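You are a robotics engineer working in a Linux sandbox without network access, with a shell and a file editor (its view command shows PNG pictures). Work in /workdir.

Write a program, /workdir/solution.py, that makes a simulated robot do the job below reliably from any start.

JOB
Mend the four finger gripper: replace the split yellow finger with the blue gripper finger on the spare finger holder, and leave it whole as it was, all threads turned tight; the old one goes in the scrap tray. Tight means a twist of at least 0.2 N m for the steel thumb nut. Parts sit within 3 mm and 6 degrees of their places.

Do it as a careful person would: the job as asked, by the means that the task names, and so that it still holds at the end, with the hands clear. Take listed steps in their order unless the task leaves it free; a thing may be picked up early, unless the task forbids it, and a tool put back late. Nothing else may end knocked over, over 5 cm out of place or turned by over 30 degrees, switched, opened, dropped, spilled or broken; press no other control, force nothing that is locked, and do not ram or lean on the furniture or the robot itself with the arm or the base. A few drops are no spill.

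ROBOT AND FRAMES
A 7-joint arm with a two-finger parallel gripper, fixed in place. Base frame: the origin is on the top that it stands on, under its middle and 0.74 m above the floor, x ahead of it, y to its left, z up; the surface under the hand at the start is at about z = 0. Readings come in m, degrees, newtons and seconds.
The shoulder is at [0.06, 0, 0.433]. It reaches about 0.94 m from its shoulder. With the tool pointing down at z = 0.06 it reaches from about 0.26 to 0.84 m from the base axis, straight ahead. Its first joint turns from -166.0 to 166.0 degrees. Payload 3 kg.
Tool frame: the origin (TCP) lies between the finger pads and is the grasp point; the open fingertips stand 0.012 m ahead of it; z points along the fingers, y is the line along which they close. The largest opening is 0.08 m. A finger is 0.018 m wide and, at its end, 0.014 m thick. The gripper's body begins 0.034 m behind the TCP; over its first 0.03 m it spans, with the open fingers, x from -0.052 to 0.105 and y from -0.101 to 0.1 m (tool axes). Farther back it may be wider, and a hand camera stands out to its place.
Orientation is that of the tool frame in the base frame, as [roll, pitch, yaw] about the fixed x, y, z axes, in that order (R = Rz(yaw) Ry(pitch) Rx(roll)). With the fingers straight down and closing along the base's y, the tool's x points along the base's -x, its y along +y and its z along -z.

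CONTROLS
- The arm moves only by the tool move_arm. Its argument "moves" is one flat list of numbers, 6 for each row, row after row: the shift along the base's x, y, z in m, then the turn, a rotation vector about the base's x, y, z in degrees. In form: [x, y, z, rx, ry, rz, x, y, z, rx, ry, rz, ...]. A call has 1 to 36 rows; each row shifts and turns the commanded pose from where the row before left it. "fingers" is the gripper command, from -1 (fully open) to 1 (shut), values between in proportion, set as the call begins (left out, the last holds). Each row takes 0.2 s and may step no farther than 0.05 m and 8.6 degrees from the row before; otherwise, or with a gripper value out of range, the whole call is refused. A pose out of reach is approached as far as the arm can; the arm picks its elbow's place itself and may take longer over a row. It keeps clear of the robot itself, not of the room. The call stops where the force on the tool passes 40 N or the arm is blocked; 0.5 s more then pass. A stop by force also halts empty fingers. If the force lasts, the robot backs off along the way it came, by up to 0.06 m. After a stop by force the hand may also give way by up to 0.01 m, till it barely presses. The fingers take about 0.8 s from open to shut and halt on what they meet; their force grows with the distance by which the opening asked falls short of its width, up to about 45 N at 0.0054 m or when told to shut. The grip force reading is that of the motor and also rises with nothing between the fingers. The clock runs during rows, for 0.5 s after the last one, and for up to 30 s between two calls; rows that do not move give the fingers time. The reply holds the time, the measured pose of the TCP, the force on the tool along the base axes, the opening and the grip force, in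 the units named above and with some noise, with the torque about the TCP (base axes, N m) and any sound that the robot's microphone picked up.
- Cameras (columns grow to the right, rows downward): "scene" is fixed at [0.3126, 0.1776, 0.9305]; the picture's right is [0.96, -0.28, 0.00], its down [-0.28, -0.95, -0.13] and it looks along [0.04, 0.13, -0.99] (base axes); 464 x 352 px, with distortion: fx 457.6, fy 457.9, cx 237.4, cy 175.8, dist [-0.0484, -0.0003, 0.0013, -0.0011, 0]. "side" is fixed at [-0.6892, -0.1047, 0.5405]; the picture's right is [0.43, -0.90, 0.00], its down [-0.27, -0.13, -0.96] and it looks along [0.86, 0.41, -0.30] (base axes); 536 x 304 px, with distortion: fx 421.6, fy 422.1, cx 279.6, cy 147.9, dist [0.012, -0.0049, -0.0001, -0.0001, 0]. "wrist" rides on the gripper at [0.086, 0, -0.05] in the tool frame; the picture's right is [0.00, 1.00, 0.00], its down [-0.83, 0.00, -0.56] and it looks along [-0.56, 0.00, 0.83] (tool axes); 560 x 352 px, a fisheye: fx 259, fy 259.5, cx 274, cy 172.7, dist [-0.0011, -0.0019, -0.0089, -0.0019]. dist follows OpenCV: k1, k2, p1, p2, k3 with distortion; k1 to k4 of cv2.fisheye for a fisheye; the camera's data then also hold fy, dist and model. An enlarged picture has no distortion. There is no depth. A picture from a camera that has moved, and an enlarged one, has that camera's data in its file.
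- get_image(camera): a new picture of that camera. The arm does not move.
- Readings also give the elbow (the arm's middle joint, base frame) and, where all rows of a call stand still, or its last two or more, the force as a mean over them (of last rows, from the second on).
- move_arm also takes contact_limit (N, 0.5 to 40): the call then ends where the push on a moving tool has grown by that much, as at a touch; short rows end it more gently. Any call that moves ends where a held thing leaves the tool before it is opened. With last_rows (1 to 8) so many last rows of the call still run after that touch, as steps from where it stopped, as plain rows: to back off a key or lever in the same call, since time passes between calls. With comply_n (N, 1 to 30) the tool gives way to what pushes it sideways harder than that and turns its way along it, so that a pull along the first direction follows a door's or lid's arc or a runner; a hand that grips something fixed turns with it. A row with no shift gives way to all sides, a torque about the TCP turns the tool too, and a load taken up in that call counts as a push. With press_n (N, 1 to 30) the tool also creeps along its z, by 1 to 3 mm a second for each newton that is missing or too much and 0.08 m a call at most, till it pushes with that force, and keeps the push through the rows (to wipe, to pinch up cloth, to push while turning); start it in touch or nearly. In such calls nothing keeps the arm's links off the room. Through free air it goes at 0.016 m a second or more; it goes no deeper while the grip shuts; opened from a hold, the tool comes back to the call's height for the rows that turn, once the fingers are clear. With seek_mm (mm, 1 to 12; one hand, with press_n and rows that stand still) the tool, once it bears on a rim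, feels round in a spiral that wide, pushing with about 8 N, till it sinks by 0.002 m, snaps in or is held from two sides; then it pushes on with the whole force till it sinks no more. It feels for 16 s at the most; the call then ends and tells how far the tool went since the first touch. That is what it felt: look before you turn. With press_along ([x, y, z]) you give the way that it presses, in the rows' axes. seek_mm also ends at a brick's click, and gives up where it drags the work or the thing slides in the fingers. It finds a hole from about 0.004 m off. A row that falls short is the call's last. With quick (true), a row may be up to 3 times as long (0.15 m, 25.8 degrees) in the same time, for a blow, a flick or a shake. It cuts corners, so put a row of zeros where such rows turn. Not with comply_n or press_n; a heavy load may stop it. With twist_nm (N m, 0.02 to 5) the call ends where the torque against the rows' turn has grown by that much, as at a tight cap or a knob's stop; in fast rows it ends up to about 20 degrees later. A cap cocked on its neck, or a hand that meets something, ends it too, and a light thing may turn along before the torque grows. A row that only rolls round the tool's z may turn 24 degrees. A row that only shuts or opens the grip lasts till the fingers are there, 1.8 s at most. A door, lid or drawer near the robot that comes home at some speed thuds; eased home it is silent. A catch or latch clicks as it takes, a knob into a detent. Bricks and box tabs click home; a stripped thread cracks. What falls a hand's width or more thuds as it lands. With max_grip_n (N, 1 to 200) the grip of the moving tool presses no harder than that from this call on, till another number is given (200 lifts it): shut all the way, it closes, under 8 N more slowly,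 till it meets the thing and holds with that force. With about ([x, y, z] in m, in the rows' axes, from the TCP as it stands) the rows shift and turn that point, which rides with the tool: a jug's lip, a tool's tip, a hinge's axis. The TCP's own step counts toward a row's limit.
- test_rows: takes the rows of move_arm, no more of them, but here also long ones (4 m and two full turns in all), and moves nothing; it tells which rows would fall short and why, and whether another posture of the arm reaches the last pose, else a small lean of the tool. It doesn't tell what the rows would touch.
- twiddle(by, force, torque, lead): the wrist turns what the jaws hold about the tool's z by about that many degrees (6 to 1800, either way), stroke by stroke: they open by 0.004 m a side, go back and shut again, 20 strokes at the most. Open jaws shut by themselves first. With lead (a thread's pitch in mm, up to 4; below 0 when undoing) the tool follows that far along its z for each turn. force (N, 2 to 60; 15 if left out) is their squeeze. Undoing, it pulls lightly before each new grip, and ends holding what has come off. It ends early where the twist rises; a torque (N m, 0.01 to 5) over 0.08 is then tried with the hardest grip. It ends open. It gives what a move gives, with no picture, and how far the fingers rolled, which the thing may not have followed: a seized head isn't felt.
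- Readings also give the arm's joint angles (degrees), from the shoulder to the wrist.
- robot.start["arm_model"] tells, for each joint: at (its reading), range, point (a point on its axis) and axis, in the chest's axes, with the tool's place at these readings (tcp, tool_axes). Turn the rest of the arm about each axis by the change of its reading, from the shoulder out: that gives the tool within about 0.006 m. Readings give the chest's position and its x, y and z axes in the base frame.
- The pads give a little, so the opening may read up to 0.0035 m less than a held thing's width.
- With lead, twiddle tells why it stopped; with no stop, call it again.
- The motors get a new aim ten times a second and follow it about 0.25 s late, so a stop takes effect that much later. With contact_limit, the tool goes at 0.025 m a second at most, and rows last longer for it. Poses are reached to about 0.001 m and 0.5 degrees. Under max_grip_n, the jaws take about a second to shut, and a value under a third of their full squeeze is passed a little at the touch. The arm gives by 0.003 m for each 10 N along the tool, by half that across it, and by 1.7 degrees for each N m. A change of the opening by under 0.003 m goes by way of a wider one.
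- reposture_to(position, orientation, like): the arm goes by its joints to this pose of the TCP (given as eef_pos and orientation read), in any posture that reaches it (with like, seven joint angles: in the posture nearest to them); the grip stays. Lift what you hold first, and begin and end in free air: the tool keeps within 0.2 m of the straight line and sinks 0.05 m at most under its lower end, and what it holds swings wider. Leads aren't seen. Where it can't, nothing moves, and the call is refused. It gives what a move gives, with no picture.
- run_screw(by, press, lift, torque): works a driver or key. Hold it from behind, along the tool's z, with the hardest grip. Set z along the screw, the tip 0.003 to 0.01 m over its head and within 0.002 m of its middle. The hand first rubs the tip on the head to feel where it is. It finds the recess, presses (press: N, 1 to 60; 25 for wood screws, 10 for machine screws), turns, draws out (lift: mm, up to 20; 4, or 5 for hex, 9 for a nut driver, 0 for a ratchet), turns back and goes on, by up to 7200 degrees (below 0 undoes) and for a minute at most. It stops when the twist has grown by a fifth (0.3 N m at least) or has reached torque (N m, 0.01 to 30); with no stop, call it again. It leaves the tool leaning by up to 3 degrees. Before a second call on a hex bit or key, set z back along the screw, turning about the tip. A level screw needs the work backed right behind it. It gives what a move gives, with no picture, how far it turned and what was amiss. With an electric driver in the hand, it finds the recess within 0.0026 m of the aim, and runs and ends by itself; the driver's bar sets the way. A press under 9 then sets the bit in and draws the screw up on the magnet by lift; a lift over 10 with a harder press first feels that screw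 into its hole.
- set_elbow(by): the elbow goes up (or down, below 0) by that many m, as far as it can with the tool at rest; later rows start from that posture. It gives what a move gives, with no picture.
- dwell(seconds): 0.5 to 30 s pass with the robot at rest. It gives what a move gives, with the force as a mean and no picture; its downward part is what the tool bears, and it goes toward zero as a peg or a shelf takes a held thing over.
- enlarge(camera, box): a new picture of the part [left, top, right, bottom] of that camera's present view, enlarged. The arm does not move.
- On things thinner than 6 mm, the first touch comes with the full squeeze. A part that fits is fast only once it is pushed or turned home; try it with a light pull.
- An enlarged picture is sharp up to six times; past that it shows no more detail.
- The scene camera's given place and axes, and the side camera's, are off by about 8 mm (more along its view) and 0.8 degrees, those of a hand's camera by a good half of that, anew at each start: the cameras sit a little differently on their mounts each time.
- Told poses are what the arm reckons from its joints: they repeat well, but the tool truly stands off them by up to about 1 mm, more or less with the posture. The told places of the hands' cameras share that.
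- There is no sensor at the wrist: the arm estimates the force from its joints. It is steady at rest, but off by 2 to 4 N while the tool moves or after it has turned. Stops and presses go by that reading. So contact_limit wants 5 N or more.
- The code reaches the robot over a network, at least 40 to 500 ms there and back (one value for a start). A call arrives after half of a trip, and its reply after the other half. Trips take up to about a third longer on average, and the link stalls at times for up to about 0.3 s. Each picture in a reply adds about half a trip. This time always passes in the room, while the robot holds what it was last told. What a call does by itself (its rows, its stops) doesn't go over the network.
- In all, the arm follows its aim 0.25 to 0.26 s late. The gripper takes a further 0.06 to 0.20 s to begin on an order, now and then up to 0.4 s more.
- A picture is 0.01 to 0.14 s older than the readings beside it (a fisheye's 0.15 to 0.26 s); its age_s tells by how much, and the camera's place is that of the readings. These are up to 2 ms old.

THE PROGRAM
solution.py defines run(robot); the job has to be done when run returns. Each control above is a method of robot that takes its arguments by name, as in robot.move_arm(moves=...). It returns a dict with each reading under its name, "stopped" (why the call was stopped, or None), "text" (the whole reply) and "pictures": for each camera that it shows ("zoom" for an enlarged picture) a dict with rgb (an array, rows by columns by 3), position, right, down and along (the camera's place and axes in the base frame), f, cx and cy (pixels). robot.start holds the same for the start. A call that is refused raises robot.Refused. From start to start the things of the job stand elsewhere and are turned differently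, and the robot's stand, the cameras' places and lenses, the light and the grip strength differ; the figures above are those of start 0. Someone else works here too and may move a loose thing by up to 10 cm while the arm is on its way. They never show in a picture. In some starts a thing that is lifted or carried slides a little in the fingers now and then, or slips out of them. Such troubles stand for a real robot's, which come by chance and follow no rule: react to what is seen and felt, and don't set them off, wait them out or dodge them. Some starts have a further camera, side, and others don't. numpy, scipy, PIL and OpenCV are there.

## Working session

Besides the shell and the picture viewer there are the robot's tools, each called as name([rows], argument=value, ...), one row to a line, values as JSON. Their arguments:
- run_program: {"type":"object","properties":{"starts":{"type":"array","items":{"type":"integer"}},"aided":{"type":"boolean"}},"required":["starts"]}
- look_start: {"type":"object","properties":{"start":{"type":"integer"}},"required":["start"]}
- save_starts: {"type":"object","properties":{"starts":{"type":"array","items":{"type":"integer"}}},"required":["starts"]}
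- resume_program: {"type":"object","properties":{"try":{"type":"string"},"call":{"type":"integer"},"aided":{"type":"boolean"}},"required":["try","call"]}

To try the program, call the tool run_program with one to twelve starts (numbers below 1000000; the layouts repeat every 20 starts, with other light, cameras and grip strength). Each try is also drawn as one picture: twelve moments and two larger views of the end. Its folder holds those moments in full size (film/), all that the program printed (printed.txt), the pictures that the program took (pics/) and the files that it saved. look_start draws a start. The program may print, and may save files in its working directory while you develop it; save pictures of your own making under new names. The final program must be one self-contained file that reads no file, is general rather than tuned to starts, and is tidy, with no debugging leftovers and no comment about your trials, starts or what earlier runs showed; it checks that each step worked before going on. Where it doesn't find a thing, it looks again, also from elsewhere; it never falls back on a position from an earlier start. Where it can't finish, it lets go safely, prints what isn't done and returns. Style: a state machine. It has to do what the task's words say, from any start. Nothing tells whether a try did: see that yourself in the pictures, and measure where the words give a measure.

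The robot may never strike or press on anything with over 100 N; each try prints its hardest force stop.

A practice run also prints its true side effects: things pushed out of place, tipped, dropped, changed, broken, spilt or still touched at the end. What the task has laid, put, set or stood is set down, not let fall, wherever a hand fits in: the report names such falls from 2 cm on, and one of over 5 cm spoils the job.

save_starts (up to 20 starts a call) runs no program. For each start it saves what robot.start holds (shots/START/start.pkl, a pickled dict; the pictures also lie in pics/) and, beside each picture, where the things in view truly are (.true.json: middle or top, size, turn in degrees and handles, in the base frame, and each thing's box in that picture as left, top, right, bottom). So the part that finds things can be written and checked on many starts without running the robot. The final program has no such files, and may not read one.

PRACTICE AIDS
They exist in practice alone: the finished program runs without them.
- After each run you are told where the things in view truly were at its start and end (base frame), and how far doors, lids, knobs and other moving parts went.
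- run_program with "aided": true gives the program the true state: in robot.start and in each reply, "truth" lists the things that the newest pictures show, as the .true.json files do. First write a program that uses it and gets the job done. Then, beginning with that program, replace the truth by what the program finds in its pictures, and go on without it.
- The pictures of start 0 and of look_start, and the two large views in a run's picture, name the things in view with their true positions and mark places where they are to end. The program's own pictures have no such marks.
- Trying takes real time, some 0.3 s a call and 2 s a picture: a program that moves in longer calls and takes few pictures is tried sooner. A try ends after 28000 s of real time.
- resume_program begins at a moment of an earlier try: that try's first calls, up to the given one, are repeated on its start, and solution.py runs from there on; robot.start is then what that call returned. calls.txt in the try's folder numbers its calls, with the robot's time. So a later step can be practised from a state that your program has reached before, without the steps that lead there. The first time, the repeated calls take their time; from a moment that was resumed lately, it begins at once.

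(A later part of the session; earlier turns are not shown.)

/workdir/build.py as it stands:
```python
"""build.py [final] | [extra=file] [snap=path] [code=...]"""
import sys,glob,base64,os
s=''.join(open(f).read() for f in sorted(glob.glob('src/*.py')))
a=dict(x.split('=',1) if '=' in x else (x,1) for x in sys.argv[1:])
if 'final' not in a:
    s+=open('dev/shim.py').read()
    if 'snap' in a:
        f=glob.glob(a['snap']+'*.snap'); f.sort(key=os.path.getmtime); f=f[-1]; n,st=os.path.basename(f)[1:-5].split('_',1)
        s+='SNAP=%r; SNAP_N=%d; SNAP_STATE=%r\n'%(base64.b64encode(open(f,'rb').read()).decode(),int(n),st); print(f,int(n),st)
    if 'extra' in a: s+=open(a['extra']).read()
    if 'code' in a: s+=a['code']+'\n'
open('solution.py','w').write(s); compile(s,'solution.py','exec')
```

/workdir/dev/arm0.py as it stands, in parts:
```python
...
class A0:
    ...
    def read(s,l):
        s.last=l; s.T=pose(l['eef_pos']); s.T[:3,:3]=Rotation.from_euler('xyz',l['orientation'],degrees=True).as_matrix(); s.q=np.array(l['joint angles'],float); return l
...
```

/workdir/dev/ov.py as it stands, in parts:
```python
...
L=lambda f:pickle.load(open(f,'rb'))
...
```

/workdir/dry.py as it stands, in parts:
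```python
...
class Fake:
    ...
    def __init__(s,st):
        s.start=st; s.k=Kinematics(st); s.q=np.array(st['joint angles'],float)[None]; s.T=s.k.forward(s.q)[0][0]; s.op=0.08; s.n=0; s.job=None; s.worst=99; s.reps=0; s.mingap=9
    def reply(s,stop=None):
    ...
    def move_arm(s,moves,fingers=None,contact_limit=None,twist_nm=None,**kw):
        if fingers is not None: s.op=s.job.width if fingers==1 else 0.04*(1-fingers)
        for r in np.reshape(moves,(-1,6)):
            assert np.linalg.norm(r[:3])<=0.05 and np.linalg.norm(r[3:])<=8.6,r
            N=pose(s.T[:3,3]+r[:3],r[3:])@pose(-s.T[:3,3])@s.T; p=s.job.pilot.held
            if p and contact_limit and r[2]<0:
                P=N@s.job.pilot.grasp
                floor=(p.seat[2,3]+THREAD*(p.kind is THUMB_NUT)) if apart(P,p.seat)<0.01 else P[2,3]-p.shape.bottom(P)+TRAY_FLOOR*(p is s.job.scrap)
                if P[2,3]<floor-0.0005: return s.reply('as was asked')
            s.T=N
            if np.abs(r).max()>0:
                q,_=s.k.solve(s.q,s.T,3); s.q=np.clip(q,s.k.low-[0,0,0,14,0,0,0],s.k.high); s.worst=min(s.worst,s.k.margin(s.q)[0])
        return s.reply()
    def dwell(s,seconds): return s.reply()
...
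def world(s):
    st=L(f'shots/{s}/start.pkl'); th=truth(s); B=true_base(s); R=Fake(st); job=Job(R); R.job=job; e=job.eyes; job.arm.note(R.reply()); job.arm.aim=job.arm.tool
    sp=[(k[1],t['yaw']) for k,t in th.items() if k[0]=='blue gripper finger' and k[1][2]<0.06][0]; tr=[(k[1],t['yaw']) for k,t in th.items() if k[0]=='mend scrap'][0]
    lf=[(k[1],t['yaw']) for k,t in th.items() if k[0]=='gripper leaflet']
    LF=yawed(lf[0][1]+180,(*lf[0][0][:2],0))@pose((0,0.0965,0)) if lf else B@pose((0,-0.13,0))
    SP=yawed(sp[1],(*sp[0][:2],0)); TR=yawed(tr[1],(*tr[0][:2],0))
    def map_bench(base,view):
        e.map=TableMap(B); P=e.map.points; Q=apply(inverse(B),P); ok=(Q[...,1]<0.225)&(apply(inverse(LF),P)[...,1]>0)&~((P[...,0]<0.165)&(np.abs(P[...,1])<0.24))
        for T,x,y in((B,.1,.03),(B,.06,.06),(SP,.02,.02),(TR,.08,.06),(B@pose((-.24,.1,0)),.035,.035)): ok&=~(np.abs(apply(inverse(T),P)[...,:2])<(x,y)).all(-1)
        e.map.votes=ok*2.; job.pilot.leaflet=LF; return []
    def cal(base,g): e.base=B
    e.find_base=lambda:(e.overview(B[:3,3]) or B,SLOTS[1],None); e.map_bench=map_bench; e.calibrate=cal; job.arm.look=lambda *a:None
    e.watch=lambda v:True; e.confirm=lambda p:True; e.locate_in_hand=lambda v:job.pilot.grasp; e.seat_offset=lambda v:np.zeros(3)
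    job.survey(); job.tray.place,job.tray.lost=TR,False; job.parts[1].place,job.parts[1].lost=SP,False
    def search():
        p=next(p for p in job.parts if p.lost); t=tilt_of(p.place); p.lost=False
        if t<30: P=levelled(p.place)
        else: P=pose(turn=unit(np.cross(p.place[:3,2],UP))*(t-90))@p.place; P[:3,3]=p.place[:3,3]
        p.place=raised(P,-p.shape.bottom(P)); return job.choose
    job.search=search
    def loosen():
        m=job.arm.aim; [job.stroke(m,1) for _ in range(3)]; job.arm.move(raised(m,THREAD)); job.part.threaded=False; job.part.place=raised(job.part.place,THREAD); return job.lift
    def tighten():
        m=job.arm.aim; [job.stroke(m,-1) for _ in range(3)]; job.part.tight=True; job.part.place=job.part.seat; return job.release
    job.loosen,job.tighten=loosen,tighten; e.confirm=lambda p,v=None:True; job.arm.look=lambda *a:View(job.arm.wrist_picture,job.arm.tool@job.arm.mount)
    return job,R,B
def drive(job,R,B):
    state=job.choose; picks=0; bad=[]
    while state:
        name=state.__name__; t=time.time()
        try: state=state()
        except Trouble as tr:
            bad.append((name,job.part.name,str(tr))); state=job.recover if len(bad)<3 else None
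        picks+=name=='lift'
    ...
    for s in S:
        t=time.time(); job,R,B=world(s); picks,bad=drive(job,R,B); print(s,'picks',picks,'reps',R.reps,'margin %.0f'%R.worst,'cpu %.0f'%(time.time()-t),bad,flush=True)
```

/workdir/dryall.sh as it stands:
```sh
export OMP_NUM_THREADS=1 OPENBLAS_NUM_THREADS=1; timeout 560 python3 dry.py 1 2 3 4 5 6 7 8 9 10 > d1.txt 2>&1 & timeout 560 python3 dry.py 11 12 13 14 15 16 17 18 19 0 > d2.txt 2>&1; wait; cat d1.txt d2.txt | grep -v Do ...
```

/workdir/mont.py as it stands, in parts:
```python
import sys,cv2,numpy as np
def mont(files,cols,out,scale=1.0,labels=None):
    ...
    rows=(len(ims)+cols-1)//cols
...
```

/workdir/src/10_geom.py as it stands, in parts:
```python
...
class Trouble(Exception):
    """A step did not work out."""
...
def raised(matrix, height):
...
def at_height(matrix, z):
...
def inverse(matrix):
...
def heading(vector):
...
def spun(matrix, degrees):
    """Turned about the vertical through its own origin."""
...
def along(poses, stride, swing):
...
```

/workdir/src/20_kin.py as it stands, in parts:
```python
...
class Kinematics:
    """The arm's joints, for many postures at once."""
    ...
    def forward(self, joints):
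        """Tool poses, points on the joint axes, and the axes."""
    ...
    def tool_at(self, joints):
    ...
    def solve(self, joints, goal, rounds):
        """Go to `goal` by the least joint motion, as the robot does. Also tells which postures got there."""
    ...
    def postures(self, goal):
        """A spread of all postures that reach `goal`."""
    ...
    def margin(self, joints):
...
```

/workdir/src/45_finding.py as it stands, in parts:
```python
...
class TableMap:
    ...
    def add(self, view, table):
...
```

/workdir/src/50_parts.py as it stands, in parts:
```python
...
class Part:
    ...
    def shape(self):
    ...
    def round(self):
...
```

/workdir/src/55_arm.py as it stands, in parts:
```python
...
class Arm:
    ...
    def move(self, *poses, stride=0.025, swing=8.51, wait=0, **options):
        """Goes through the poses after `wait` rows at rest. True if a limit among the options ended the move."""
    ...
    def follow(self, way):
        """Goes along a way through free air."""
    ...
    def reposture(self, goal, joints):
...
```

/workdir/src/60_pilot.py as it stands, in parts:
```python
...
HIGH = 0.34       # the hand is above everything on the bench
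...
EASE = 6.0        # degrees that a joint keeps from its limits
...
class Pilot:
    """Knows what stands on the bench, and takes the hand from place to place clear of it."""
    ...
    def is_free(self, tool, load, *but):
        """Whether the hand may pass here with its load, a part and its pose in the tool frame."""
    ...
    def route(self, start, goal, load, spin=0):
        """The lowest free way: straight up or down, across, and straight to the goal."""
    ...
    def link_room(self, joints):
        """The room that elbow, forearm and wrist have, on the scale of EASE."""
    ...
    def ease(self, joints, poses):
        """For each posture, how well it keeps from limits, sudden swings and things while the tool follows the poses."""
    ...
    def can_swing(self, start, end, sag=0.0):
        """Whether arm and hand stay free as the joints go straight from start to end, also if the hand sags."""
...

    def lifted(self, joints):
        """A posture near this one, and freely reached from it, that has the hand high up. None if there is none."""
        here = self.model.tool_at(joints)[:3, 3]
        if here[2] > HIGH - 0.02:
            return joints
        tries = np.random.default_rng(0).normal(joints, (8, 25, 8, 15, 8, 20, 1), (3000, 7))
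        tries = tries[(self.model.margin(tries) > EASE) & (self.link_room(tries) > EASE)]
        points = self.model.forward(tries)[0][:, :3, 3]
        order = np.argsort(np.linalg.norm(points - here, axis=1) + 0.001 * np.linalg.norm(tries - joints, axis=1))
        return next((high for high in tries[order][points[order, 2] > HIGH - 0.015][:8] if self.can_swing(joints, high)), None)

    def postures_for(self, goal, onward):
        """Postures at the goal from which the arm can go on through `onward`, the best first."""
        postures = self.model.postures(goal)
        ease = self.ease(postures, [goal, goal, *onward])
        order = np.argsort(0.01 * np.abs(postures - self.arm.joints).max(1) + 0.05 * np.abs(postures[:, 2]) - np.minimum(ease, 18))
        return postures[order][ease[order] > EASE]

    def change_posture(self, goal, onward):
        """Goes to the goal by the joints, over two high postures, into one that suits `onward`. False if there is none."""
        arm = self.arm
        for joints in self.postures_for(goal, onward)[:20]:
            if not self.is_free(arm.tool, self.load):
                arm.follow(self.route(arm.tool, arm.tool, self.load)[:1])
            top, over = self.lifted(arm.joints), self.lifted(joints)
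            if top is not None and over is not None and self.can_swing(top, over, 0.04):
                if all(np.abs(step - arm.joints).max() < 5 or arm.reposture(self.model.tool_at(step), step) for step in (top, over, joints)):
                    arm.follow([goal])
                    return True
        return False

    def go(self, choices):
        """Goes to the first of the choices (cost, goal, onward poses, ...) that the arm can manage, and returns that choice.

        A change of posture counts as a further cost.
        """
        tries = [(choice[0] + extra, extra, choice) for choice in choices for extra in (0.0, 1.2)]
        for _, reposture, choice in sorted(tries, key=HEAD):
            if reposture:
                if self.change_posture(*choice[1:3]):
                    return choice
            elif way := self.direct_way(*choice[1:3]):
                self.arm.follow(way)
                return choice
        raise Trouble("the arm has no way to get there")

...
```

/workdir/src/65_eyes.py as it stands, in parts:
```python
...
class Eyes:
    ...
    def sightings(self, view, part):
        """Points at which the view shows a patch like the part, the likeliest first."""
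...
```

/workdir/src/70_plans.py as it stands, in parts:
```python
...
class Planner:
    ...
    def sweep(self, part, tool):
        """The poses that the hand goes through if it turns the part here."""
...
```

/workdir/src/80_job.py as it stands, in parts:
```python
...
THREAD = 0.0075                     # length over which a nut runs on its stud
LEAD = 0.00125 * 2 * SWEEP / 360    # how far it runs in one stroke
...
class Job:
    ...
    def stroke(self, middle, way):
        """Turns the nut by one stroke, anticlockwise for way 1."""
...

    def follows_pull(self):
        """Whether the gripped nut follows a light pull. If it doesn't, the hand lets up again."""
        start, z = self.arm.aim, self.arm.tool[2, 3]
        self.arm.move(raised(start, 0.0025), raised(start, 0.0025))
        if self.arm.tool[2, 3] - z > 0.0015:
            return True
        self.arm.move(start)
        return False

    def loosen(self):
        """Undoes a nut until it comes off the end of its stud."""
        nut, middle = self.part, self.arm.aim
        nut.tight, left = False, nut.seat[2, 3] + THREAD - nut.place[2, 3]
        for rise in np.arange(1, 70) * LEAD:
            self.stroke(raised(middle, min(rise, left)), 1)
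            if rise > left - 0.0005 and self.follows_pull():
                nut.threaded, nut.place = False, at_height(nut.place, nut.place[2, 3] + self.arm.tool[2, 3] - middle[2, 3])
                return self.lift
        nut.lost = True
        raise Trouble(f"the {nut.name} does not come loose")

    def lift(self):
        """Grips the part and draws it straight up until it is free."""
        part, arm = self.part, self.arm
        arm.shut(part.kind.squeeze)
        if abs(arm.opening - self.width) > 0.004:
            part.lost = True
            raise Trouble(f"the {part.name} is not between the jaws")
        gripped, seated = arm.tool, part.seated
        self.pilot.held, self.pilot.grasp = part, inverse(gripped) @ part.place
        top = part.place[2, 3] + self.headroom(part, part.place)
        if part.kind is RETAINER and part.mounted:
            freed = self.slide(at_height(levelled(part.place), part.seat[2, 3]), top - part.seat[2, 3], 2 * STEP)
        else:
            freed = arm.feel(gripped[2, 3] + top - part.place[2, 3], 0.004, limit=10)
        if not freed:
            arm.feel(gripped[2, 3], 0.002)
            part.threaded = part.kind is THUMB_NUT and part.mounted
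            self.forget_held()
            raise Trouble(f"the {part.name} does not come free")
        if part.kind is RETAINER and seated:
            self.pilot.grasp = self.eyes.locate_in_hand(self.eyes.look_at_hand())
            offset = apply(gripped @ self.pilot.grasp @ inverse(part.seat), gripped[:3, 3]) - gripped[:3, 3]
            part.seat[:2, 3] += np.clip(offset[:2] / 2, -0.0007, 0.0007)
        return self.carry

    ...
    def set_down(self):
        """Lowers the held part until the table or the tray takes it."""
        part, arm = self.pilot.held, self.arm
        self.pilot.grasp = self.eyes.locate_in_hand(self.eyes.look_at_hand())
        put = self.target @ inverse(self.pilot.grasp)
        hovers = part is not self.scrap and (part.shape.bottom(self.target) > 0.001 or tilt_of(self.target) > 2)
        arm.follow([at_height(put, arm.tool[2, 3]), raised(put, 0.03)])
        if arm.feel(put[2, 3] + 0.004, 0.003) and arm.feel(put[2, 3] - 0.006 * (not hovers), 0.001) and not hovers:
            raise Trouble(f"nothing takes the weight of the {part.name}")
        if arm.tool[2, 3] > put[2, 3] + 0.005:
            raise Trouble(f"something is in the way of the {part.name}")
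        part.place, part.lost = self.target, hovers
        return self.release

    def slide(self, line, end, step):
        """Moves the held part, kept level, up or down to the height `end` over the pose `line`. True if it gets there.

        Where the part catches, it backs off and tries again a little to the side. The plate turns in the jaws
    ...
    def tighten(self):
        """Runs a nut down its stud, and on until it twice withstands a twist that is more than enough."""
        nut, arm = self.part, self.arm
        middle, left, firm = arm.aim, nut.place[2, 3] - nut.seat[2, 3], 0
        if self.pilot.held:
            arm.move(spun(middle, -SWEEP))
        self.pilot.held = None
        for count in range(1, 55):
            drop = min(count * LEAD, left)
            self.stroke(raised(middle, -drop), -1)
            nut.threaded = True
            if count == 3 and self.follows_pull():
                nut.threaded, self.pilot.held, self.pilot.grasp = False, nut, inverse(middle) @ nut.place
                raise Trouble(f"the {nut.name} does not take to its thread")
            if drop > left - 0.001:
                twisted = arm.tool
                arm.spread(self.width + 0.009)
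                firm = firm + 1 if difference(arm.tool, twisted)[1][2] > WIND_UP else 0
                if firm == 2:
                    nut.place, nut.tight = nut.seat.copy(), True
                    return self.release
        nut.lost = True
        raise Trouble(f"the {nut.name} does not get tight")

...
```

```bash
cd /workdir && cat > t48.py <<'E'
exec(open('dry.py').read().split("if __name__")[0]); V=False
job,R,B=world(int(sys.argv[1])); p=job.pilot
go=Pilot.go
class Stop(Exception): pass
def why(self,joints):
    here = self.model.tool_at(joints)[:3, 3]
    tries = np.random.default_rng(0).normal(joints, (8, 25, 8, 15, 8, 20, 1), (3000, 7))
    print('    own link room',self.link_room(joints[None]).round(),'margin ok',(self.model.margin(tries) > EASE).sum(),'link ok',(self.link_room(tries) > EASE).sum(), 'here',here)
    tries = tries[(self.model.margin(tries) > EASE) & (self.link_room(tries) > EASE)]
    points = self.model.forward(tries)[0][:, :3, 3]
    order = np.argsort(np.linalg.norm(points - here, axis=1) + 0.001 * np.linalg.norm(tries - joints, axis=1))
    for high in tries[order][points[order, 2] > HIGH - 0.015][:8]:
        line = np.linspace(joints, high, int(np.abs(high - joints).max() / 6) + 12)[1:-1]
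        print('    ',high.round(),self.link_room(line).min().round(),''.join('.' if self.is_free(t,self.load) else 'x' for t in self.model.forward(line)[0]))
def dbg(self,choices):
    try: 
        c=go(self,choices)
        if self.held and self.held is job.due and c[-1]!=job.insert and self.held is not job.scrap: print('not to seat'); raise Trouble('x')
        return c
    except Trouble:
        print('FAIL',job.part.name,'held',self.held and self.held.name,'at',self.arm.joints.round(),len(choices))
        why(self,self.arm.joints)
        for c in choices[:3]:
            T=inverse(B)@c[1]; J=self.model.postures(c[1]); e=self.ease(J,[c[1],c[1],*c[2]]); way=self.route(self.arm.tool,c[1],self.load)
            print('  %.2f'%c[0],T[:3,3].round(3),'yaw %.0f lean %.0f'%(heading(T[:3,0]),np.degrees(np.arcsin(T[2,0]))),len(J),len(J) and (np.sort(e)[::-1][:5].round(),J[e.argmax()].round()))
            if len(J) and e.max()>EASE: why(self,J[e.argmax()])
        raise Stop
Pilot.go=dbg
try: drive(job,R,B)
except Stop: pass
E
export OMP_NUM_THREADS=1 OPENBLAS_NUM_THREADS=1; (python3 t48.py 13 > o1.txt 2>&1; python3 t48.py 0 >> o1.txt 2>&1 ) & (python3 t48.py 18 > o2.txt 2>&1); wait; cat o1.txt o2.txt | cut -c1-170
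```

```text
FAIL near thumb nut held near thumb nut at [118.  25. -51. 157. 117.  15.  91.] 12
    own link room [27.] margin ok 2187 link ok 2701 here [0.2879 0.2379 0.1445]
     [106. -14. -50. 145. 128. -15.  92.] 29.0 .xxxx...........
     [108. -21. -53. 151. 107.  -0.  90.] 29.0 ..xxx............
     [119.  13. -52. 139. 109. -23.  90.] 27.0 .xxxx...........
     [127.  -2. -56. 142. 112. -15.  90.] 27.0 .xxx..........
     [107. -12. -58. 145. 113.   8.  90.] 29.0 .xxxx...........
     [112. -18. -43. 149. 119. -14.  91.] 28.0 ..xxx............
     [120.   1. -64. 138. 125.  -6.  90.] 28.0 .xxx..........
     [107.  -8. -59. 145. 116.  17.  90.] 29.0 .xxxx..........
  6.20 [ 0.14  -0.08   0.137] yaw 60 lean 14 69 (array([11., 11., 11., 11., 11.]), array([-94., -45., 131., 123.,  76.,  45.,  57.]))
    own link room [52.] margin ok 2916 link ok 2168 here [0.4916 0.3284 0.1365]
     [-94. -20. 127. 122.  72.  50.  57.] 50.0 ..............
     [-84. -33. 111. 119.  77.  55.  57.] 41.0 .............
     [-100.  -10.  134.  131.   88.   34.   58.] 40.0 ...............
     [-93. -20. 126. 124.  81.  37.  57.] 46.0 ..............
     [-92. -29. 119. 115.  73.  53.  56.] 40.0 ............
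     [-103.  -16.  128.  126.   77.   67.   57.] 24.0 ..............
     [-89. -10. 127. 131.  77.  41.  56.] 55.0 ...............
     [-105.  -25.  133.  113.   69.   59.   56.] 36.0 .............
  5.99 [ 0.14  -0.08   0.137] yaw -60 lean 14 86 (array([ 1.,  0.,  0.,  0., -0.]), array([ -8.,  41.,  44., 125., -77.,  37., -71.]))
  6.36 [ 0.16  -0.08   0.137] yaw 60 lean 14 66 (array([15., 15., 15., 15., 14.]), array([-90., -52., 125., 119.,  81.,  52.,  58.]))
    own link room [52.] margin ok 2837 link ok 2157 here [0.5057 0.3426 0.1365]
     [-90. -27. 121. 118.  77.  57.  57.] 51.0 ..............
     [-89. -27. 114. 123.  83.  74.  57.] 33.0 ..............
     [-89. -27. 120. 120.  86.  44.  57.] 47.0 ..............
     [-107.  -21.  129.  121.   77.   69.   56.] 14.0 ...............
     [-99. -23. 122. 122.  81.  74.  57.] 23.0 ..............
     [-85. -18. 121. 127.  81.  48.  57.] 55.0 ...............
     [-88. -37. 113. 111.  77.  60.  57.] 45.0 ............
     [-86. -42. 110. 111.  87.  70.  57.] 48.0 .............
FAIL near thumb nut held near thumb nut at [  -7.   16.   45.  162. -128.   12.  -61.] 12
    own link room [28.] margin ok 1899 link ok 2259 here [0.2169 0.2379 0.1445]
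     [   4.  -21.   34.  154. -134.   -1.  -61.] 31.0 .xxxxx..........
     [  -0.  -16.   43.  145. -152.  -11.  -61.] 31.0 .xxxx..........
     [ -14.   -8.   48.  143. -130.  -17.  -60.] 30.0 .xxx..........
     [  -1.  -25.   43.  158. -141.   13.  -61.] 25.0 .xxxxx..........
     [  -4.  -26.   51.  152. -136.    3.  -61.] 20.0 .xxxx...........
     [ -18.  -29.   51.  150. -135.  -17.  -63.] 21.0 .xxx.............
     [  -3.  -32.   40.  152. -134.  -17.  -60.] 15.0 .xxx.............
     [  -5.  -23.   41.  147. -130.  -16.  -61.] 31.0 .xxx............
  6.20 [0.28  0.02  0.137] yaw -0 lean 14 48 (array([22., 22., 22., 16., 15.]), array([  60.,   39.,   -7.,  117.,   10.,   11., -179.]))
    own link room [51.] margin ok 2860 link ok 2170 here [0.4488 0.4981 0.1365]
     [  66.   15.  -10.  128.   15.    7. -180.] 55.0 .............
     [  65.   20.   -9.  120.   16.   13. -180.] 55.0 .............
     [  58.   20.   -9.  124.   17.   -2. -179.] 54.0 .............
     [  65.   24.  -11.  114.    7.   11. -177.] 56.0 ............
     [  68.   18.  -17.  129.   13.   -3. -179.] 54.0 .............
     [  63.   21.  -15.  116.   -2.   20. -178.] 56.0 .............
     [  53.   17.   -6.  115.    9.   36. -179.] 56.0 ..............
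     [  59.   19.  -12.  126.    6.   -1. -178.] 55.0 .............
  6.30 [0.28  0.04  0.137] yaw -0 lean 14 48 (array([22., 22., 21., 15., 15.]), array([  67.,   39.,  -11.,  116.,   17.,   12., -183.]))
    own link room [51.] margin ok 2859 link ok 2201 here [0.4347 0.5123 0.1365]
     [  72.   20.  -13.  119.   24.   14. -183.] 55.0 .............
     [  60.   18.  -10.  114.   16.   37. -182.] 56.0 ..............
     [  72.   25.  -15.  113.   15.   12. -181.] 56.0 ............
     [  69.   21.  -19.  115.    6.   21. -181.] 56.0 .............
     [  75.   18.  -21.  128.   21.   -2. -183.] 54.0 .............
     [  62.   15.   -9.  120.   16.   25. -183.] 56.0 ..............
     [  66.   20.  -16.  125.   14.   -0. -182.] 55.0 .............
     [  77.   30.  -23.  116.   21.   -8. -182.] 54.0 .............
  6.42 [0.28  0.02  0.137] yaw -30 lean 14 74 (array([23., 23., 23., 23., 23.]), array([ 108.,   63.,  -56.,  109.,   71.,   37., -181.]))
    own link room [34.] margin ok 2670 link ok 2429 here [0.4488 0.4981 0.1365]
     [ 105.   38.  -63.  111.   75.   44. -181.] 34.0 ..............
     [ 109.   45.  -60.  106.   70.   31. -181.] 30.0 ............
     [ 119.   37.  -63.  119.   72.   21. -181.] 19.0 ..............
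     [ 117.   46.  -67.  111.   73.   31. -180.] 19.0 ............
     [ 104.   46.  -65.  102.   78.   53. -181.] 34.0 ............
     [ 119.   49.  -70.  122.   66.   16. -181.] 15.0 .............
     [ 108.   30.  -59.  117.   67.   34. -182.] 32.0 ...............
     [ 102.   29.  -63.  120.   87.   61. -181.] 34.0 ...............
not to seat
FAIL near thumb nut held near thumb nut at [-89. -54. 119. 124.  81.  71.  23.] 12
    own link room [35.] margin ok 2810 link ok 2012 here [0.4633 0.3001 0.1365]
     [-91. -22. 110. 127.  79.  70.  23.] 10.0 ...............
     [-88. -29. 107. 128.  84.  93.  22.] 24.0 ..............
     [-98. -25. 115. 127.  82.  93.  23.] 15.0 ..............
     [-88. -28. 112. 122.  80.  59.  25.] 26.0 ..............
     [-79. -42.  98. 120.  83.  81.  23.] 34.0 .............
     [-84. -44. 104. 116.  88.  89.  22.] 35.0 .............
     [-85. -33. 112. 120.  89.  62.  23.] 38.0 .............
     [-91. -28. 110. 120.  74.  73.  23.] 17.0 ..............
  0.06 [-0.068  0.     0.138] yaw -0 lean 24 84 (array([7., 6., 5., 2., 1.]), array([129.,  34., -59., 159., 141.,  25.,  74.]))
    own link room [11.] margin ok 2084 link ok 1847 here [0.2879 0.2379 0.1375]
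     [114.  -8. -52. 143. 137.  14.  76.] 13.0 .xxxxx..........
     [123.   2. -76. 147. 148.  45.  75.] 13.0 .xxxxxx........
     [120. -27. -63. 157. 145.  28.  74.] 13.0 ....x...............
     [121. -13. -73. 147. 143.  31.  74.] 13.0 .xxxxx...........
     [118. -16. -64. 145. 142.  20.  75.] 13.0 .xxxxx............
     [133.   0. -77. 143. 149.  32.  76.] 12.0 .xxxx..........
     [130.  13. -76. 145. 137.  54.  75.] 12.0 xxxxxxx.......
     [123.  26. -68. 126. 152.   3.  74.] 12.0 xxxxxx.........
  3.82 [ 0.1   -0.08   0.137] yaw 90 lean 24 97 (array([9., 9., 9., 9., 9.]), array([-96., -46., 127., 125.,  75.,  62.,  24.]))
    own link room [35.] margin ok 2908 link ok 1923 here [0.4633 0.3001 0.1365]
     [-102.  -16.  121.  134.   81.   82.   26.] 14.0 ..............
     [-93. -30. 115. 117.  71.  71.  24.] 24.0 ............
     [-86. -34. 107. 120.  76.  72.  25.] 26.0 .............
     [-100.  -14.  123.  131.   66.   82.   24.] 23.0 ...............
     [-107.  -25.  129.  115.   67.   77.   24.] 21.0 .............
     [-102.  -11.  130.  133.   86.   51.   26.] 26.0 ...............
     [-95. -20. 116. 129.  77.  85.  24.] 21.0 ..............
     [-94.  -6. 123. 137.  83.  39.  23.] 29.0 ................
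  3.96 [ 0.12  -0.08   0.137] yaw 90 lean 24 88 (array([9., 9., 9., 9., 9.]), array([ 84.,  48., -54., 121.,  75.,  65.,  26.]))
    own link room [35.] margin ok 2878 link ok 1874 here [0.4774 0.3143 0.1365]
     [ 81.  23. -61. 123.  80.  71.  25.] 11.0 ..............
     [ 76.  20. -54. 126.  79.  80.  27.] 20.0 ..............
     [ 80.  20. -58. 123.  75.  66.  26.] 17.0 ..............
     [ 81.  21. -58. 122.  78.  63.  26.] 19.0 ..............
     [ 80.   7. -45. 133.  64.  39.  27.] 38.0 ................
     [ 87.  33. -66. 112.  71.  76.  26.] 29.0 ............
     [ 82.  32. -55. 110.  76.  65.  26.] 38.0 ............
     [ 83.  28. -57. 114.  71.  80.  26.] 38.0 .............
```

```bash
cd /workdir && python3 - <<'E'
import re
f='src/60_pilot.py'; s=open(f).read()
old=s[s.index("        points = self.model.forward(tries)[0][:, :3, 3]\n"):s.index("    def postures_for")]
new='''        early, end = (self.model.forward(joints + share * (tries - joints))[0][:, :3, 3] - here for share in (0.3, 1.0))
        order = np.argsort(8 * np.linalg.norm(early[:, :2], axis=1) + np.linalg.norm(end, axis=1) + 0.001 * np.linalg.norm(tries - joints, axis=1))
        return next((high for high in tries[order][here[2] + end[order, 2] > HIGH - 0.015][:30] if self.can_swing(joints, high)), None)

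'''
s=s.replace(old,new); open(f,'w').write(s)
f='dry.py'; s=open(f).read()
s=s.replace("s.worst=min(s.worst,s.k.margin(s.q)[0])","s.worst=min(s.worst,s.k.margin(s.q)[0])\n                if s.k.margin(s.q)[0]<2.5: s.low.add((sys._getframe(3).f_code.co_name,s.job.part and s.job.part.name,int(np.argmin(np.minimum(s.q-s.k.low,s.k.high-s.q)))))")
s=s.replace("s.mingap=9","s.mingap=9; s.low=set()").replace("bad,flush=True","bad,R.low or '',flush=True")
open(f,'w').write(s)
E
export OMP_NUM_THREADS=1 OPENBLAS_NUM_THREADS=1; (python3 dry.py 13 0 6 > o1.txt 2>&1 ) & (python3 dry.py 18 9 16 > o2.txt 2>&1); wait; cat o1.txt o2.txt | cut -c1-400
```

```text
Done: the spare finger is in, both nuts are tight and the split finger is in the scrap tray.
13 picks 13 reps 30 margin 2 cpu 41 [] {('loosen', 'near thumb nut', 6)}
0 picks 10 reps 18 margin 0 cpu 84 [('carry', 'near thumb nut', 'the arm has no way to get there'), ('reach', 'near thumb nut', 'the arm has no way to get there'), ('reach', 'near thumb nut', 'the arm has no way to get there')] {('recover', 'near thumb nut', 3)}
Done: the spare finger is in, both nuts are tight and the split finger is in the scrap tray.
6 picks 12 reps 6 margin 1 cpu 28 [] {('release', 'near thumb nut', 6)}
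Done: the spare finger is in, both nuts are tight and the split finger is in the scrap tray.
18 picks 12 reps 12 margin 6 cpu 27 [] 
Done: the spare finger is in, both nuts are tight and the split finger is in the scrap tray.
9 picks 12 reps 3 margin 0 cpu 27 [] {('tighten', 'near thumb nut', 6), ('release', 'near thumb nut', 6)}
Done: the spare finger is in, both nuts are tight and the split finger is in the scrap tray.
16 picks 12 reps 6 margin 0 cpu 25 [] {('tighten', 'near thumb nut', 4)}
```

```bash
cd /workdir && ls runs | tr '\n' ' '; grep -n "max_grip_n': 30" runs/026_start2/moves.txt | awk 'NR%6==1' | sed 's/.*} \[/[/; s/ F .* j / j /' | head -20; export OMP_NUM_THREADS=1 OPENBLAS_NUM_THREADS=1; python3 t48.py 0 | cut -c1-170 | head -40
```

```text
002_start8 003_start8 004_start18 005_start18 006_start18 007_start18 008_start0 009_start0 010_start18 011_start18 012_start18 013_start18 014_start18 015_start18 016_start18 017_start18 018_start1 019_start1 019_start3 020_start1 021_start1 022_start0 023_start2 024_start2 025_start2 026_start2 027_start2 028_start2 029_start2 030_start2 031_start2 032_start2 033_start2 034_start2 035_start2 036_start2 037_start2 [0.3587, 0.2386, 0.1089] [-179.9, -14.1, 74.8] j [7.4, 31.5, 14.3, 137.6, -131.0, -5.6, -104.3]  
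[0.3585, 0.2387, 0.1104] [179.9, -14.1, 75.0] j [3.4, 31.2, 16.6, 140.2, -121.4, -3.9, -116.1]  
[0.3585, 0.2383, 0.1118] [-180.0, -13.9, 75.0] j [-2.2, 31.2, 20.8, 142.8, -112.8, -1.5, -126.8]  
[0.3587, 0.2387, 0.1125] [179.9, -14.1, 75.1] j [-8.6, 32.3, 26.4, 144.1, -109.9, 1.4, -132.0]  
[0.3586, 0.2381, 0.1138] [179.8, -14.2, 75.0] j [-12.6, 32.9, 29.8, 145.0, -108.0, 3.3, -134.9]  
[0.3586, 0.2388, 0.1146] [179.9, -14.2, 75.1] j [-14.6, 33.3, 31.6, 145.4, -106.9, 4.3, -136.7]  
[0.3591, 0.2388, 0.1171] [179.5, -14.0, 75.0] j [-16.8, 33.3, 33.7, 146.0, -105.9, 5.6, -138.0]  
FAIL near thumb nut held near thumb nut at [  -7.   16.   45.  162. -128.   12.  -61.] 12
    own link room [28.] margin ok 1899 link ok 2259 here [0.2169 0.2379 0.1445]
     [   4.  -21.   34.  154. -134.   -1.  -61.] 31.0 .xxxxx..........
     [  -0.  -16.   43.  145. -152.  -11.  -61.] 31.0 .xxxx..........
     [ -14.   -8.   48.  143. -130.  -17.  -60.] 30.0 .xxx..........
     [  -1.  -25.   43.  158. -141.   13.  -61.] 25.0 .xxxxx..........
     [  -4.  -26.   51.  152. -136.    3.  -61.] 20.0 .xxxx...........
     [ -18.  -29.   51.  150. -135.  -17.  -63.] 21.0 .xxx.............
     [  -3.  -32.   40.  152. -134.  -17.  -60.] 15.0 .xxx.............
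     [  -5.  -23.   41.  147. -130.  -16.  -61.] 31.0 .xxx............
  6.20 [0.28  0.02  0.137] yaw -0 lean 14 48 (array([22., 22., 22., 16., 15.]), array([  60.,   39.,   -7.,  117.,   10.,   11., -179.]))
    own link room [51.] margin ok 2860 link ok 2170 here [0.4488 0.4981 0.1365]
     [  66.   15.  -10.  128.   15.    7. -180.] 55.0 .............
     [  65.   20.   -9.  120.   16.   13. -180.] 55.0 .............
     [  58.   20.   -9.  124.   17.   -2. -179.] 54.0 .............
     [  65.   24.  -11.  114.    7.   11. -177.] 56.0 ............
     [  68.   18.  -17.  129.   13.   -3. -179.] 54.0 .............
     [  63.   21.  -15.  116.   -2.   20. -178.] 56.0 .............
     [  53.   17.   -6.  115.    9.   36. -179.] 56.0 ..............
     [  59.   19.  -12.  126.    6.   -1. -178.] 55.0 .............
  6.30 [0.28  0.04  0.137] yaw -0 lean 14 48 (array([22., 22., 21., 15., 15.]), array([  67.,   39.,  -11.,  116.,   17.,   12., -183.]))
    own link room [51.] margin ok 2859 link ok 2201 here [0.4347 0.5123 0.1365]
     [  72.   20.  -13.  119.   24.   14. -183.] 55.0 .............
     [  60.   18.  -10.  114.   16.   37. -182.] 56.0 ..............
     [  72.   25.  -15.  113.   15.   12. -181.] 56.0 ............
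     [  69.   21.  -19.  115.    6.   21. -181.] 56.0 .............
     [  75.   18.  -21.  128.   21.   -2. -183.] 54.0 .............
     [  62.   15.   -9.  120.   16.   25. -183.] 56.0 ..............
     [  66.   20.  -16.  125.   14.   -0. -182.] 55.0 .............
     [  77.   30.  -23.  116.   21.   -8. -182.] 54.0 .............
  6.42 [0.28  0.02  0.137] yaw -30 lean 14 74 (array([23., 23., 23., 23., 23.]), array([ 108.,   63.,  -56.,  109.,   71.,   37., -181.]))
    own link room [34.] margin ok 2670 link ok 2429 here [0.4488 0.4981 0.1365]
     [ 105.   38.  -63.  111.   75.   44. -181.] 34.0 ..............
     [ 109.   45.  -60.  106.   70.   31. -181.] 30.0 ............
     [ 119.   37.  -63.  119.   72.   21. -181.] 19.0 ..............
     [ 117.   46.  -67.  111.   73.   31. -180.] 19.0 ............
     [ 104.   46.  -65.  102.   78.   53. -181.] 34.0 ............
     [ 119.   49.  -70.  122.   66.   16. -181.] 15.0 .............
     [ 108.   30.  -59.  117.   67.   34. -182.] 32.0 ...............
     [ 102.   29.  -63.  120.   87.   61. -181.] 34.0 ...............
```

```bash
cd /workdir && cat > t49.py <<'E'
exec(open('dev/ov.py').read())
k=Kinematics(L('shots/2/start.pkl'))
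q=np.array([[7.4, 31.5, 14.3, 137.6, -131.0, -5.6, -104.3]]); T=k.tool_at(q[0]); 
for sw in (30,34):
  q=np.array([[7.4, 31.5, 14.3, 137.6, -131.0, -5.6, -104.3]])
  for i in range(37):
    if i%6==0: print(i,q[0].round(1))
    for P in along([T,spun(T,-2*sw),T],0.02,8.5): q,_=k.solve(q,P,3)
E
python3 t49.py; grep -n "max_grip_n': 30" runs/026_start2/moves.txt | head -3 | cut -c1-250;  sed -n 30,36p runs/026_start2/moves.txt | cut -c1-250
```

```text
0 [   7.4   31.5   14.3  137.6 -131.    -5.6 -104.3]
6 [  -4.    32.3   22.5  142.5 -113.8   -0.5 -126.5]
12 [ -13.8   34.4   30.8  144.5 -108.7    4.5 -134.9]
18 [ -18.3   35.9   34.7  145.2 -107.4    7.  -137.7]
24 [ -21.    36.9   37.   145.6 -106.9    8.7 -139.3]
30 [ -22.7   37.6   38.5  145.8 -106.6    9.8 -140.2]
36 [ -24.    38.2   39.5  146.  -106.4   10.6 -140.9]
0 [   7.4   31.5   14.3  137.6 -131.    -5.6 -104.3]
6 [  -4.7   32.4   23.1  142.6 -113.3   -0.2 -127.2]
12 [ -14.7   34.7   31.6  144.6 -108.4    5.  -135.5]
18 [ -19.5   36.3   35.7  145.4 -107.2    7.8 -138.4]
24 [ -22.4   37.5   38.2  145.8 -106.6    9.6 -140.1]
30 [ -24.5   38.4   39.9  146.  -106.3   11.  -141.2]
36 [ -26.    39.2   41.2  146.2 -106.2   12.  -141.9]
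10:171 442.8 move_arm 9 {'fingers': 1.0, 'max_grip_n': 30.0} [0.3587, 0.2386, 0.1089] [-179.9, -14.1, 74.8] F [-1.4, -0.3, -0.4] T [0.15, -0.08, 0.4] op 0.0251 24.4 j [7.4, 31.5, 14.3, 137.6, -131.0, -5.6, -104.3]  
12:173 449.0 move_arm 9 {'fingers': 1.0, 'max_grip_n': 30.0} [0.3588, 0.2388, 0.1091] [180.0, -14.2, 74.9] F [-0.3, 2.1, -0.2] T [-0.03, 0.22, 0.32] op 0.0251 23.7 j [6.6, 31.5, 14.8, 138.1, -129.4, -5.3, -106.4]  
14:175 456.2 move_arm 9 {'fingers': 1.0, 'max_grip_n': 30.0} [0.3588, 0.2389, 0.1096] [180.0, -14.0, 75.2] F [-2.4, 0.7, 0.6] T [0.15, -0.19, 0.05] op 0.0251 24.4 j [7.4, 31.3, 13.9, 138.1, -128.6, -5.7, -107.2]  
191 508.1 move_arm 9 {'fingers': 1.0, 'max_grip_n': 30.0} [0.3587, 0.2382, 0.1111] [180.0, -14.2, 74.9] F [-3.2, -1.9, 2.9] T [0.06, -0.08, 0.17] op 0.0251 24.1 j [-1.1, 31.4, 20.0, 141.9, -116.0, -2.1, -123.3]  
192 511.1 move_arm 9 {'fingers': 0.135} [0.3591, 0.2381, 0.1112] [180.0, -13.9, 14.7] F [0.0, -0.3, 0.7] T [-0.05, 0.16, 0.21] op 0.034 0.0 j [-14.9, 31.3, 39.6, 147.9, -110.1, 21.5, -67.9]  
193 514.5 move_arm 9 {'fingers': 1.0, 'max_grip_n': 30.0} [0.3588, 0.2384, 0.1115] [180.0, -14.2, 74.9] F [-2.3, -0.9, 1.4] T [-0.04, 0.05, 0.19] op 0.0251 24.0 j [-1.5, 31.4, 20.3, 142.1, -115.5, -2.0, -123.9]  
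194 517.9 move_arm 9 {'fingers': 0.135} [0.3589, 0.2381, 0.1116] [180.0, -14.0, 14.8] F [-0.6, -0.3, -0.8] T [-0.06, 0.14, 0.31] op 0.034 0.0 j [-15.5, 31.4, 40.2, 148.0, -110.2, 21.8, -68.0]  
195 521.1 move_arm 9 {'fingers': 1.0, 'max_grip_n': 30.0} [0.3585, 0.2383, 0.1118] [-180.0, -13.9, 75.0] F [-1.8, -0.3, -0.4] T [0.07, -0.03, 0.33] op 0.0251 24.2 j [-2.2, 31.2, 20.8, 142.8, -112.8, -1.5, -126.8]  
196 524.4 move_arm 9 {'fingers': 0.135} [0.359, 0.2382, 0.1119] [179.9, -14.1, 14.7] F [-1.1, 0.8, -1.2] T [-0.05, -0.08, 0.23] op 0.035 0.1 j [-16.4, 31.7, 41.1, 148.1, -110.1, 22.4, -68.2]  
197 527.6 move_arm 9 {'fingers': 1.0, 'max_grip_n': 30.0} [0.3586, 0.2386, 0.1119] [-179.9, -14.2, 74.8] F [-2.2, -1.3, -0.4] T [-0.06, 0.1, 0.1] op 0.0251 26.8 j [-4.7, 31.8, 23.0, 143.1, -112.4, -0.6, -128.0]  
```

```bash
cd /workdir && python3 - <<'E'
f='src/60_pilot.py'; s=open(f).read()
old=s[s.index("    def change_posture"):s.index("    def go(self")]
new='''    def change_posture(self, goal, onward):
        """Goes to the goal by the joints, over two high postures, into one that suits `onward`. False if there is none."""
        arm = self.arm
        for joints in self.postures_for(goal, onward)[:20]:
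            if not self.is_free(arm.tool, self.load):
                arm.follow(self.route(arm.tool, arm.tool, self.load)[:1])
            (rise, start), (_, end) = self.risen(arm.joints), self.risen(joints)
            top, over = self.lifted(start), self.lifted(end)
            if top is not None and over is not None and self.can_swing(top, over, 0.04):
                arm.follow([raised(arm.tool, rise)])
                if all(np.abs(step - arm.joints).max() < 5 or arm.reposture(self.model.tool_at(step), step) for step in (top, over, end)):
                    arm.follow([at_height(goal, arm.tool[2, 3]), goal])
                    return True
        return False

'''
s=s.replace(old,new)
s=s.replace('''    def lifted(self, joints):''','''    def risen(self, joints):
        """How far the hand can easily go straight up from this posture while it is among things, and the posture then."""
        tool, best = self.model.tool_at(joints), (0.0, joints)
        for rise in np.arange(0.01, min(0.055, HIGH - 0.1 - tool[2, 3]), 0.01):
            if self.ease(joints[None], [tool, raised(tool, rise)])[0] < EASE / 2:
                break
            best = rise, self.model.solve(joints[None], raised(tool, rise), 5)[0][0]
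        return best

    def lifted(self, joints):''')
open(f,'w').write(s)

f='src/80_job.py'; s=open(f).read()
s=s.replace('''    def follows_pull(self):''','''    def cramped(self, middle):
        """Whether the arm's posture, which creeps from stroke to stroke, leaves too little room for another."""
        return self.pilot.ease(self.arm.joints[None], [self.arm.tool, *self.planner.sweep(self.part, middle)])[0] < 1

    def follows_pull(self):''')
old=s[s.index("    def loosen(self):"):s.index("    def lift(self):")]
new='''    def loosen(self):
        """Undoes a nut until it comes off the end of its stud."""
        nut, middle, start = self.part, self.arm.aim, self.part.place
        nut.tight, left = False, nut.seat[2, 3] + THREAD - start[2, 3]
        for rise in np.arange(1, 70) * LEAD:
            self.stroke(raised(middle, min(rise, left)), 1)
            nut.place = raised(start, min(rise, left))
            if rise > left - 0.0005 and self.follows_pull():
                nut.threaded, nut.place = False, raised(start, self.arm.tool[2, 3] - middle[2, 3])
                return self.lift
            if self.cramped(middle):
                return self.release
        nut.lost = True
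        raise Trouble(f"the {nut.name} does not come loose")

'''
s=s.replace(old,new)
s=s.replace('''        middle, left, firm = arm.aim, nut.place[2, 3] - nut.seat[2, 3], 0
''','''        middle, start, left, firm = arm.aim, nut.place, nut.place[2, 3] - nut.seat[2, 3], 0
''')
s=s.replace('''            nut.threaded = True
            if count == 3 and self.follows_pull():
                nut.threaded, self.pilot.held, self.pilot.grasp = False, nut, inverse(middle) @ nut.place
''','''            nut.threaded, nut.place = True, raised(start, -drop)
            if count == 3 and self.follows_pull():
                nut.threaded, self.pilot.held, self.pilot.grasp = False, nut, inverse(middle) @ start
''')
s=s.replace('''                    return self.release
        nut.lost = True
        raise Trouble(f"the {nut.name} does not get tight")''','''                    return self.release
            if count > 3 and not firm and self.cramped(middle):
                return self.release
        nut.lost = True
        raise Trouble(f"the {nut.name} does not get tight")''')
open(f,'w').write(s)

f='dry.py'; s=open(f).read()
old=s[s.index("    def loosen():"):s.index("    job.loosen,job.tighten")]
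new='''    def loosen():
        m=job.arm.aim
        for i in range(12):
            job.stroke(m,1)
            if job.cramped(m): print('cramped',i); return job.release
        job.arm.move(raised(m,THREAD)); job.part.threaded=False; job.part.place=raised(job.part.place,THREAD); return job.lift
    def tighten():
        m=job.arm.aim; job.pilot.held=None; job.part.threaded=True
        for i in range(12):
            job.stroke(m,-1)
            if i>2 and job.cramped(m): print('cramped',i); return job.release
        job.part.tight=True; job.part.place=job.part.seat; return job.release
'''
s=s.replace(old,new); open(f,'w').write(s)
E
python3 build.py "code=HALT=lambda job,name: job.setbacks>5 or (job.part and job.part.tries>5)"; (nohup bash dryall.sh > dall.txt 2>&1 &)
```

```text
(no output)
```

run_program(starts=[8])

```text
start 8: the program ran to its end; ended at 49 s after 27 calls; force stops 0; side effects: none; picture: runs/038_start8/film.png
truly, at the start (base frame, m): blue gripper finger middle [0.368, 0.354, 0.115], turned 135.0 degrees; blue gripper finger middle [0.523, 0.401, 0.049], turned 12.0 degrees; blue gripper finger middle [0.403, 0.318, 0.115], turned -45.0 degrees; blue gripper finger middle [0.375, 0.29, 0.115], turned -45.0 degrees; retainer plate middle [0.371, 0.322, 0.076], turned -135.0 degrees; red spacer middle [0.419, 0.37, 0.085], turned -135.0 degrees; red spacer middle [0.323, 0.274, 0.085], turned -135.0 degrees; steel thumb nut middle [0.419, 0.37, 0.097], turned -135.0 degrees; steel thumb nut middle [0.323, 0.274, 0.097], turned -135.0 degrees; split yellow finger middle [0.339, 0.325, 0.115], turned 135.0 degrees; mend scrap top [0.59, 0.513, 0.004], turned -135.0 degrees; spare finger holder middle [0.131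, 0.223, 0.007], turned -135.0 degrees
truly, at the end (base frame, m): blue gripper finger middle [0.368, 0.354, 0.115], turned 135.0 degrees; blue gripper finger middle [0.523, 0.401, 0.049], turned 12.0 degrees; blue gripper finger middle [0.403, 0.318, 0.115], turned -45.0 degrees; blue gripper finger middle [0.375, 0.29, 0.115], turned -45.0 degrees; retainer plate middle [0.371, 0.322, 0.076], turned -135.0 degrees; red spacer middle [0.419, 0.37, 0.085], turned -135.0 degrees; red spacer middle [0.323, 0.274, 0.085], turned -135.0 degrees; steel thumb nut middle [0.419, 0.37, 0.097], turned -135.0 degrees; steel thumb nut middle [0.323, 0.274, 0.097], turned -135.0 degrees; split yellow finger middle [0.339, 0.325, 0.115], turned 135.0 degrees; mend scrap top [0.59, 0.513, 0.004], turned -135.0 degrees; gripper leaflet middle [0.52, 0.141, 0.133], turned -134.0 degrees; scrap tray middle [0.59, 0.513, 0.015], turned -135.0 degrees; spare finger holder middle [0.131, 0.223, 0.007], turned -135.0 degrees; stock carton middle [0.795, 0.322, 0.035], turned -138.0 degrees
[0 t0 cpu0] survey  
   fit calibrate [18, 21, 24, 27] q 0.89 [ 1.7 -3.8 -0.1] [0.  0.  0.6]
   fit calibrate [18, 21, 24, 27] q 0.89 [ 0. -0.  0.] [0. 0. 0.]
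[27 t49 cpu4] search  
Traceback (most recent call last):
  File "solution.py", line 1904, in run
    job=Job(PX); job.run(job.survey)
                 ~~~~~~~^^^^^^^^^^^^
  File "solution.py", line 1449, in run
    state = state()
  File "solution.py", line 1894, in g
    return f(self)
  File "solution.py", line 1539, in search
    points = [part.shape.middle(part.seat)] * bool(part.mounted) + self.eyes.sightings(view, part)[:3]
              ~~~~~~~~~~~~~~~~~^^^^^^^^^^^
  File "solution.py", line 238, in middle
    return apply(place, np.mean(self.extent, 0))
  File "solution.py", line 61, in apply
    return np.asarray(points, float) @ matrix[:3, :3].T + matrix[:3, 3]
                                       ~~~~~~^^^^^^^^
TypeError: 'NoneType' object is not subscriptable
```

```bash
cd /workdir && python3 - <<'E'
f='src/80_job.py'; s=open(f).read()
s=s.replace("points = [part.shape.middle(part.seat)] * bool(part.mounted) + self.eyes.sightings(view, part)[:3]","points = ([part.shape.middle(part.seat)] if part.mounted else []) + self.eyes.sightings(view, part)[:3]")
open(f,'w').write(s)
E
python3 build.py "code=HALT=lambda job,name: job.setbacks>5 or (job.part and job.part.tries>5)"
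```

```text
(no output)
```

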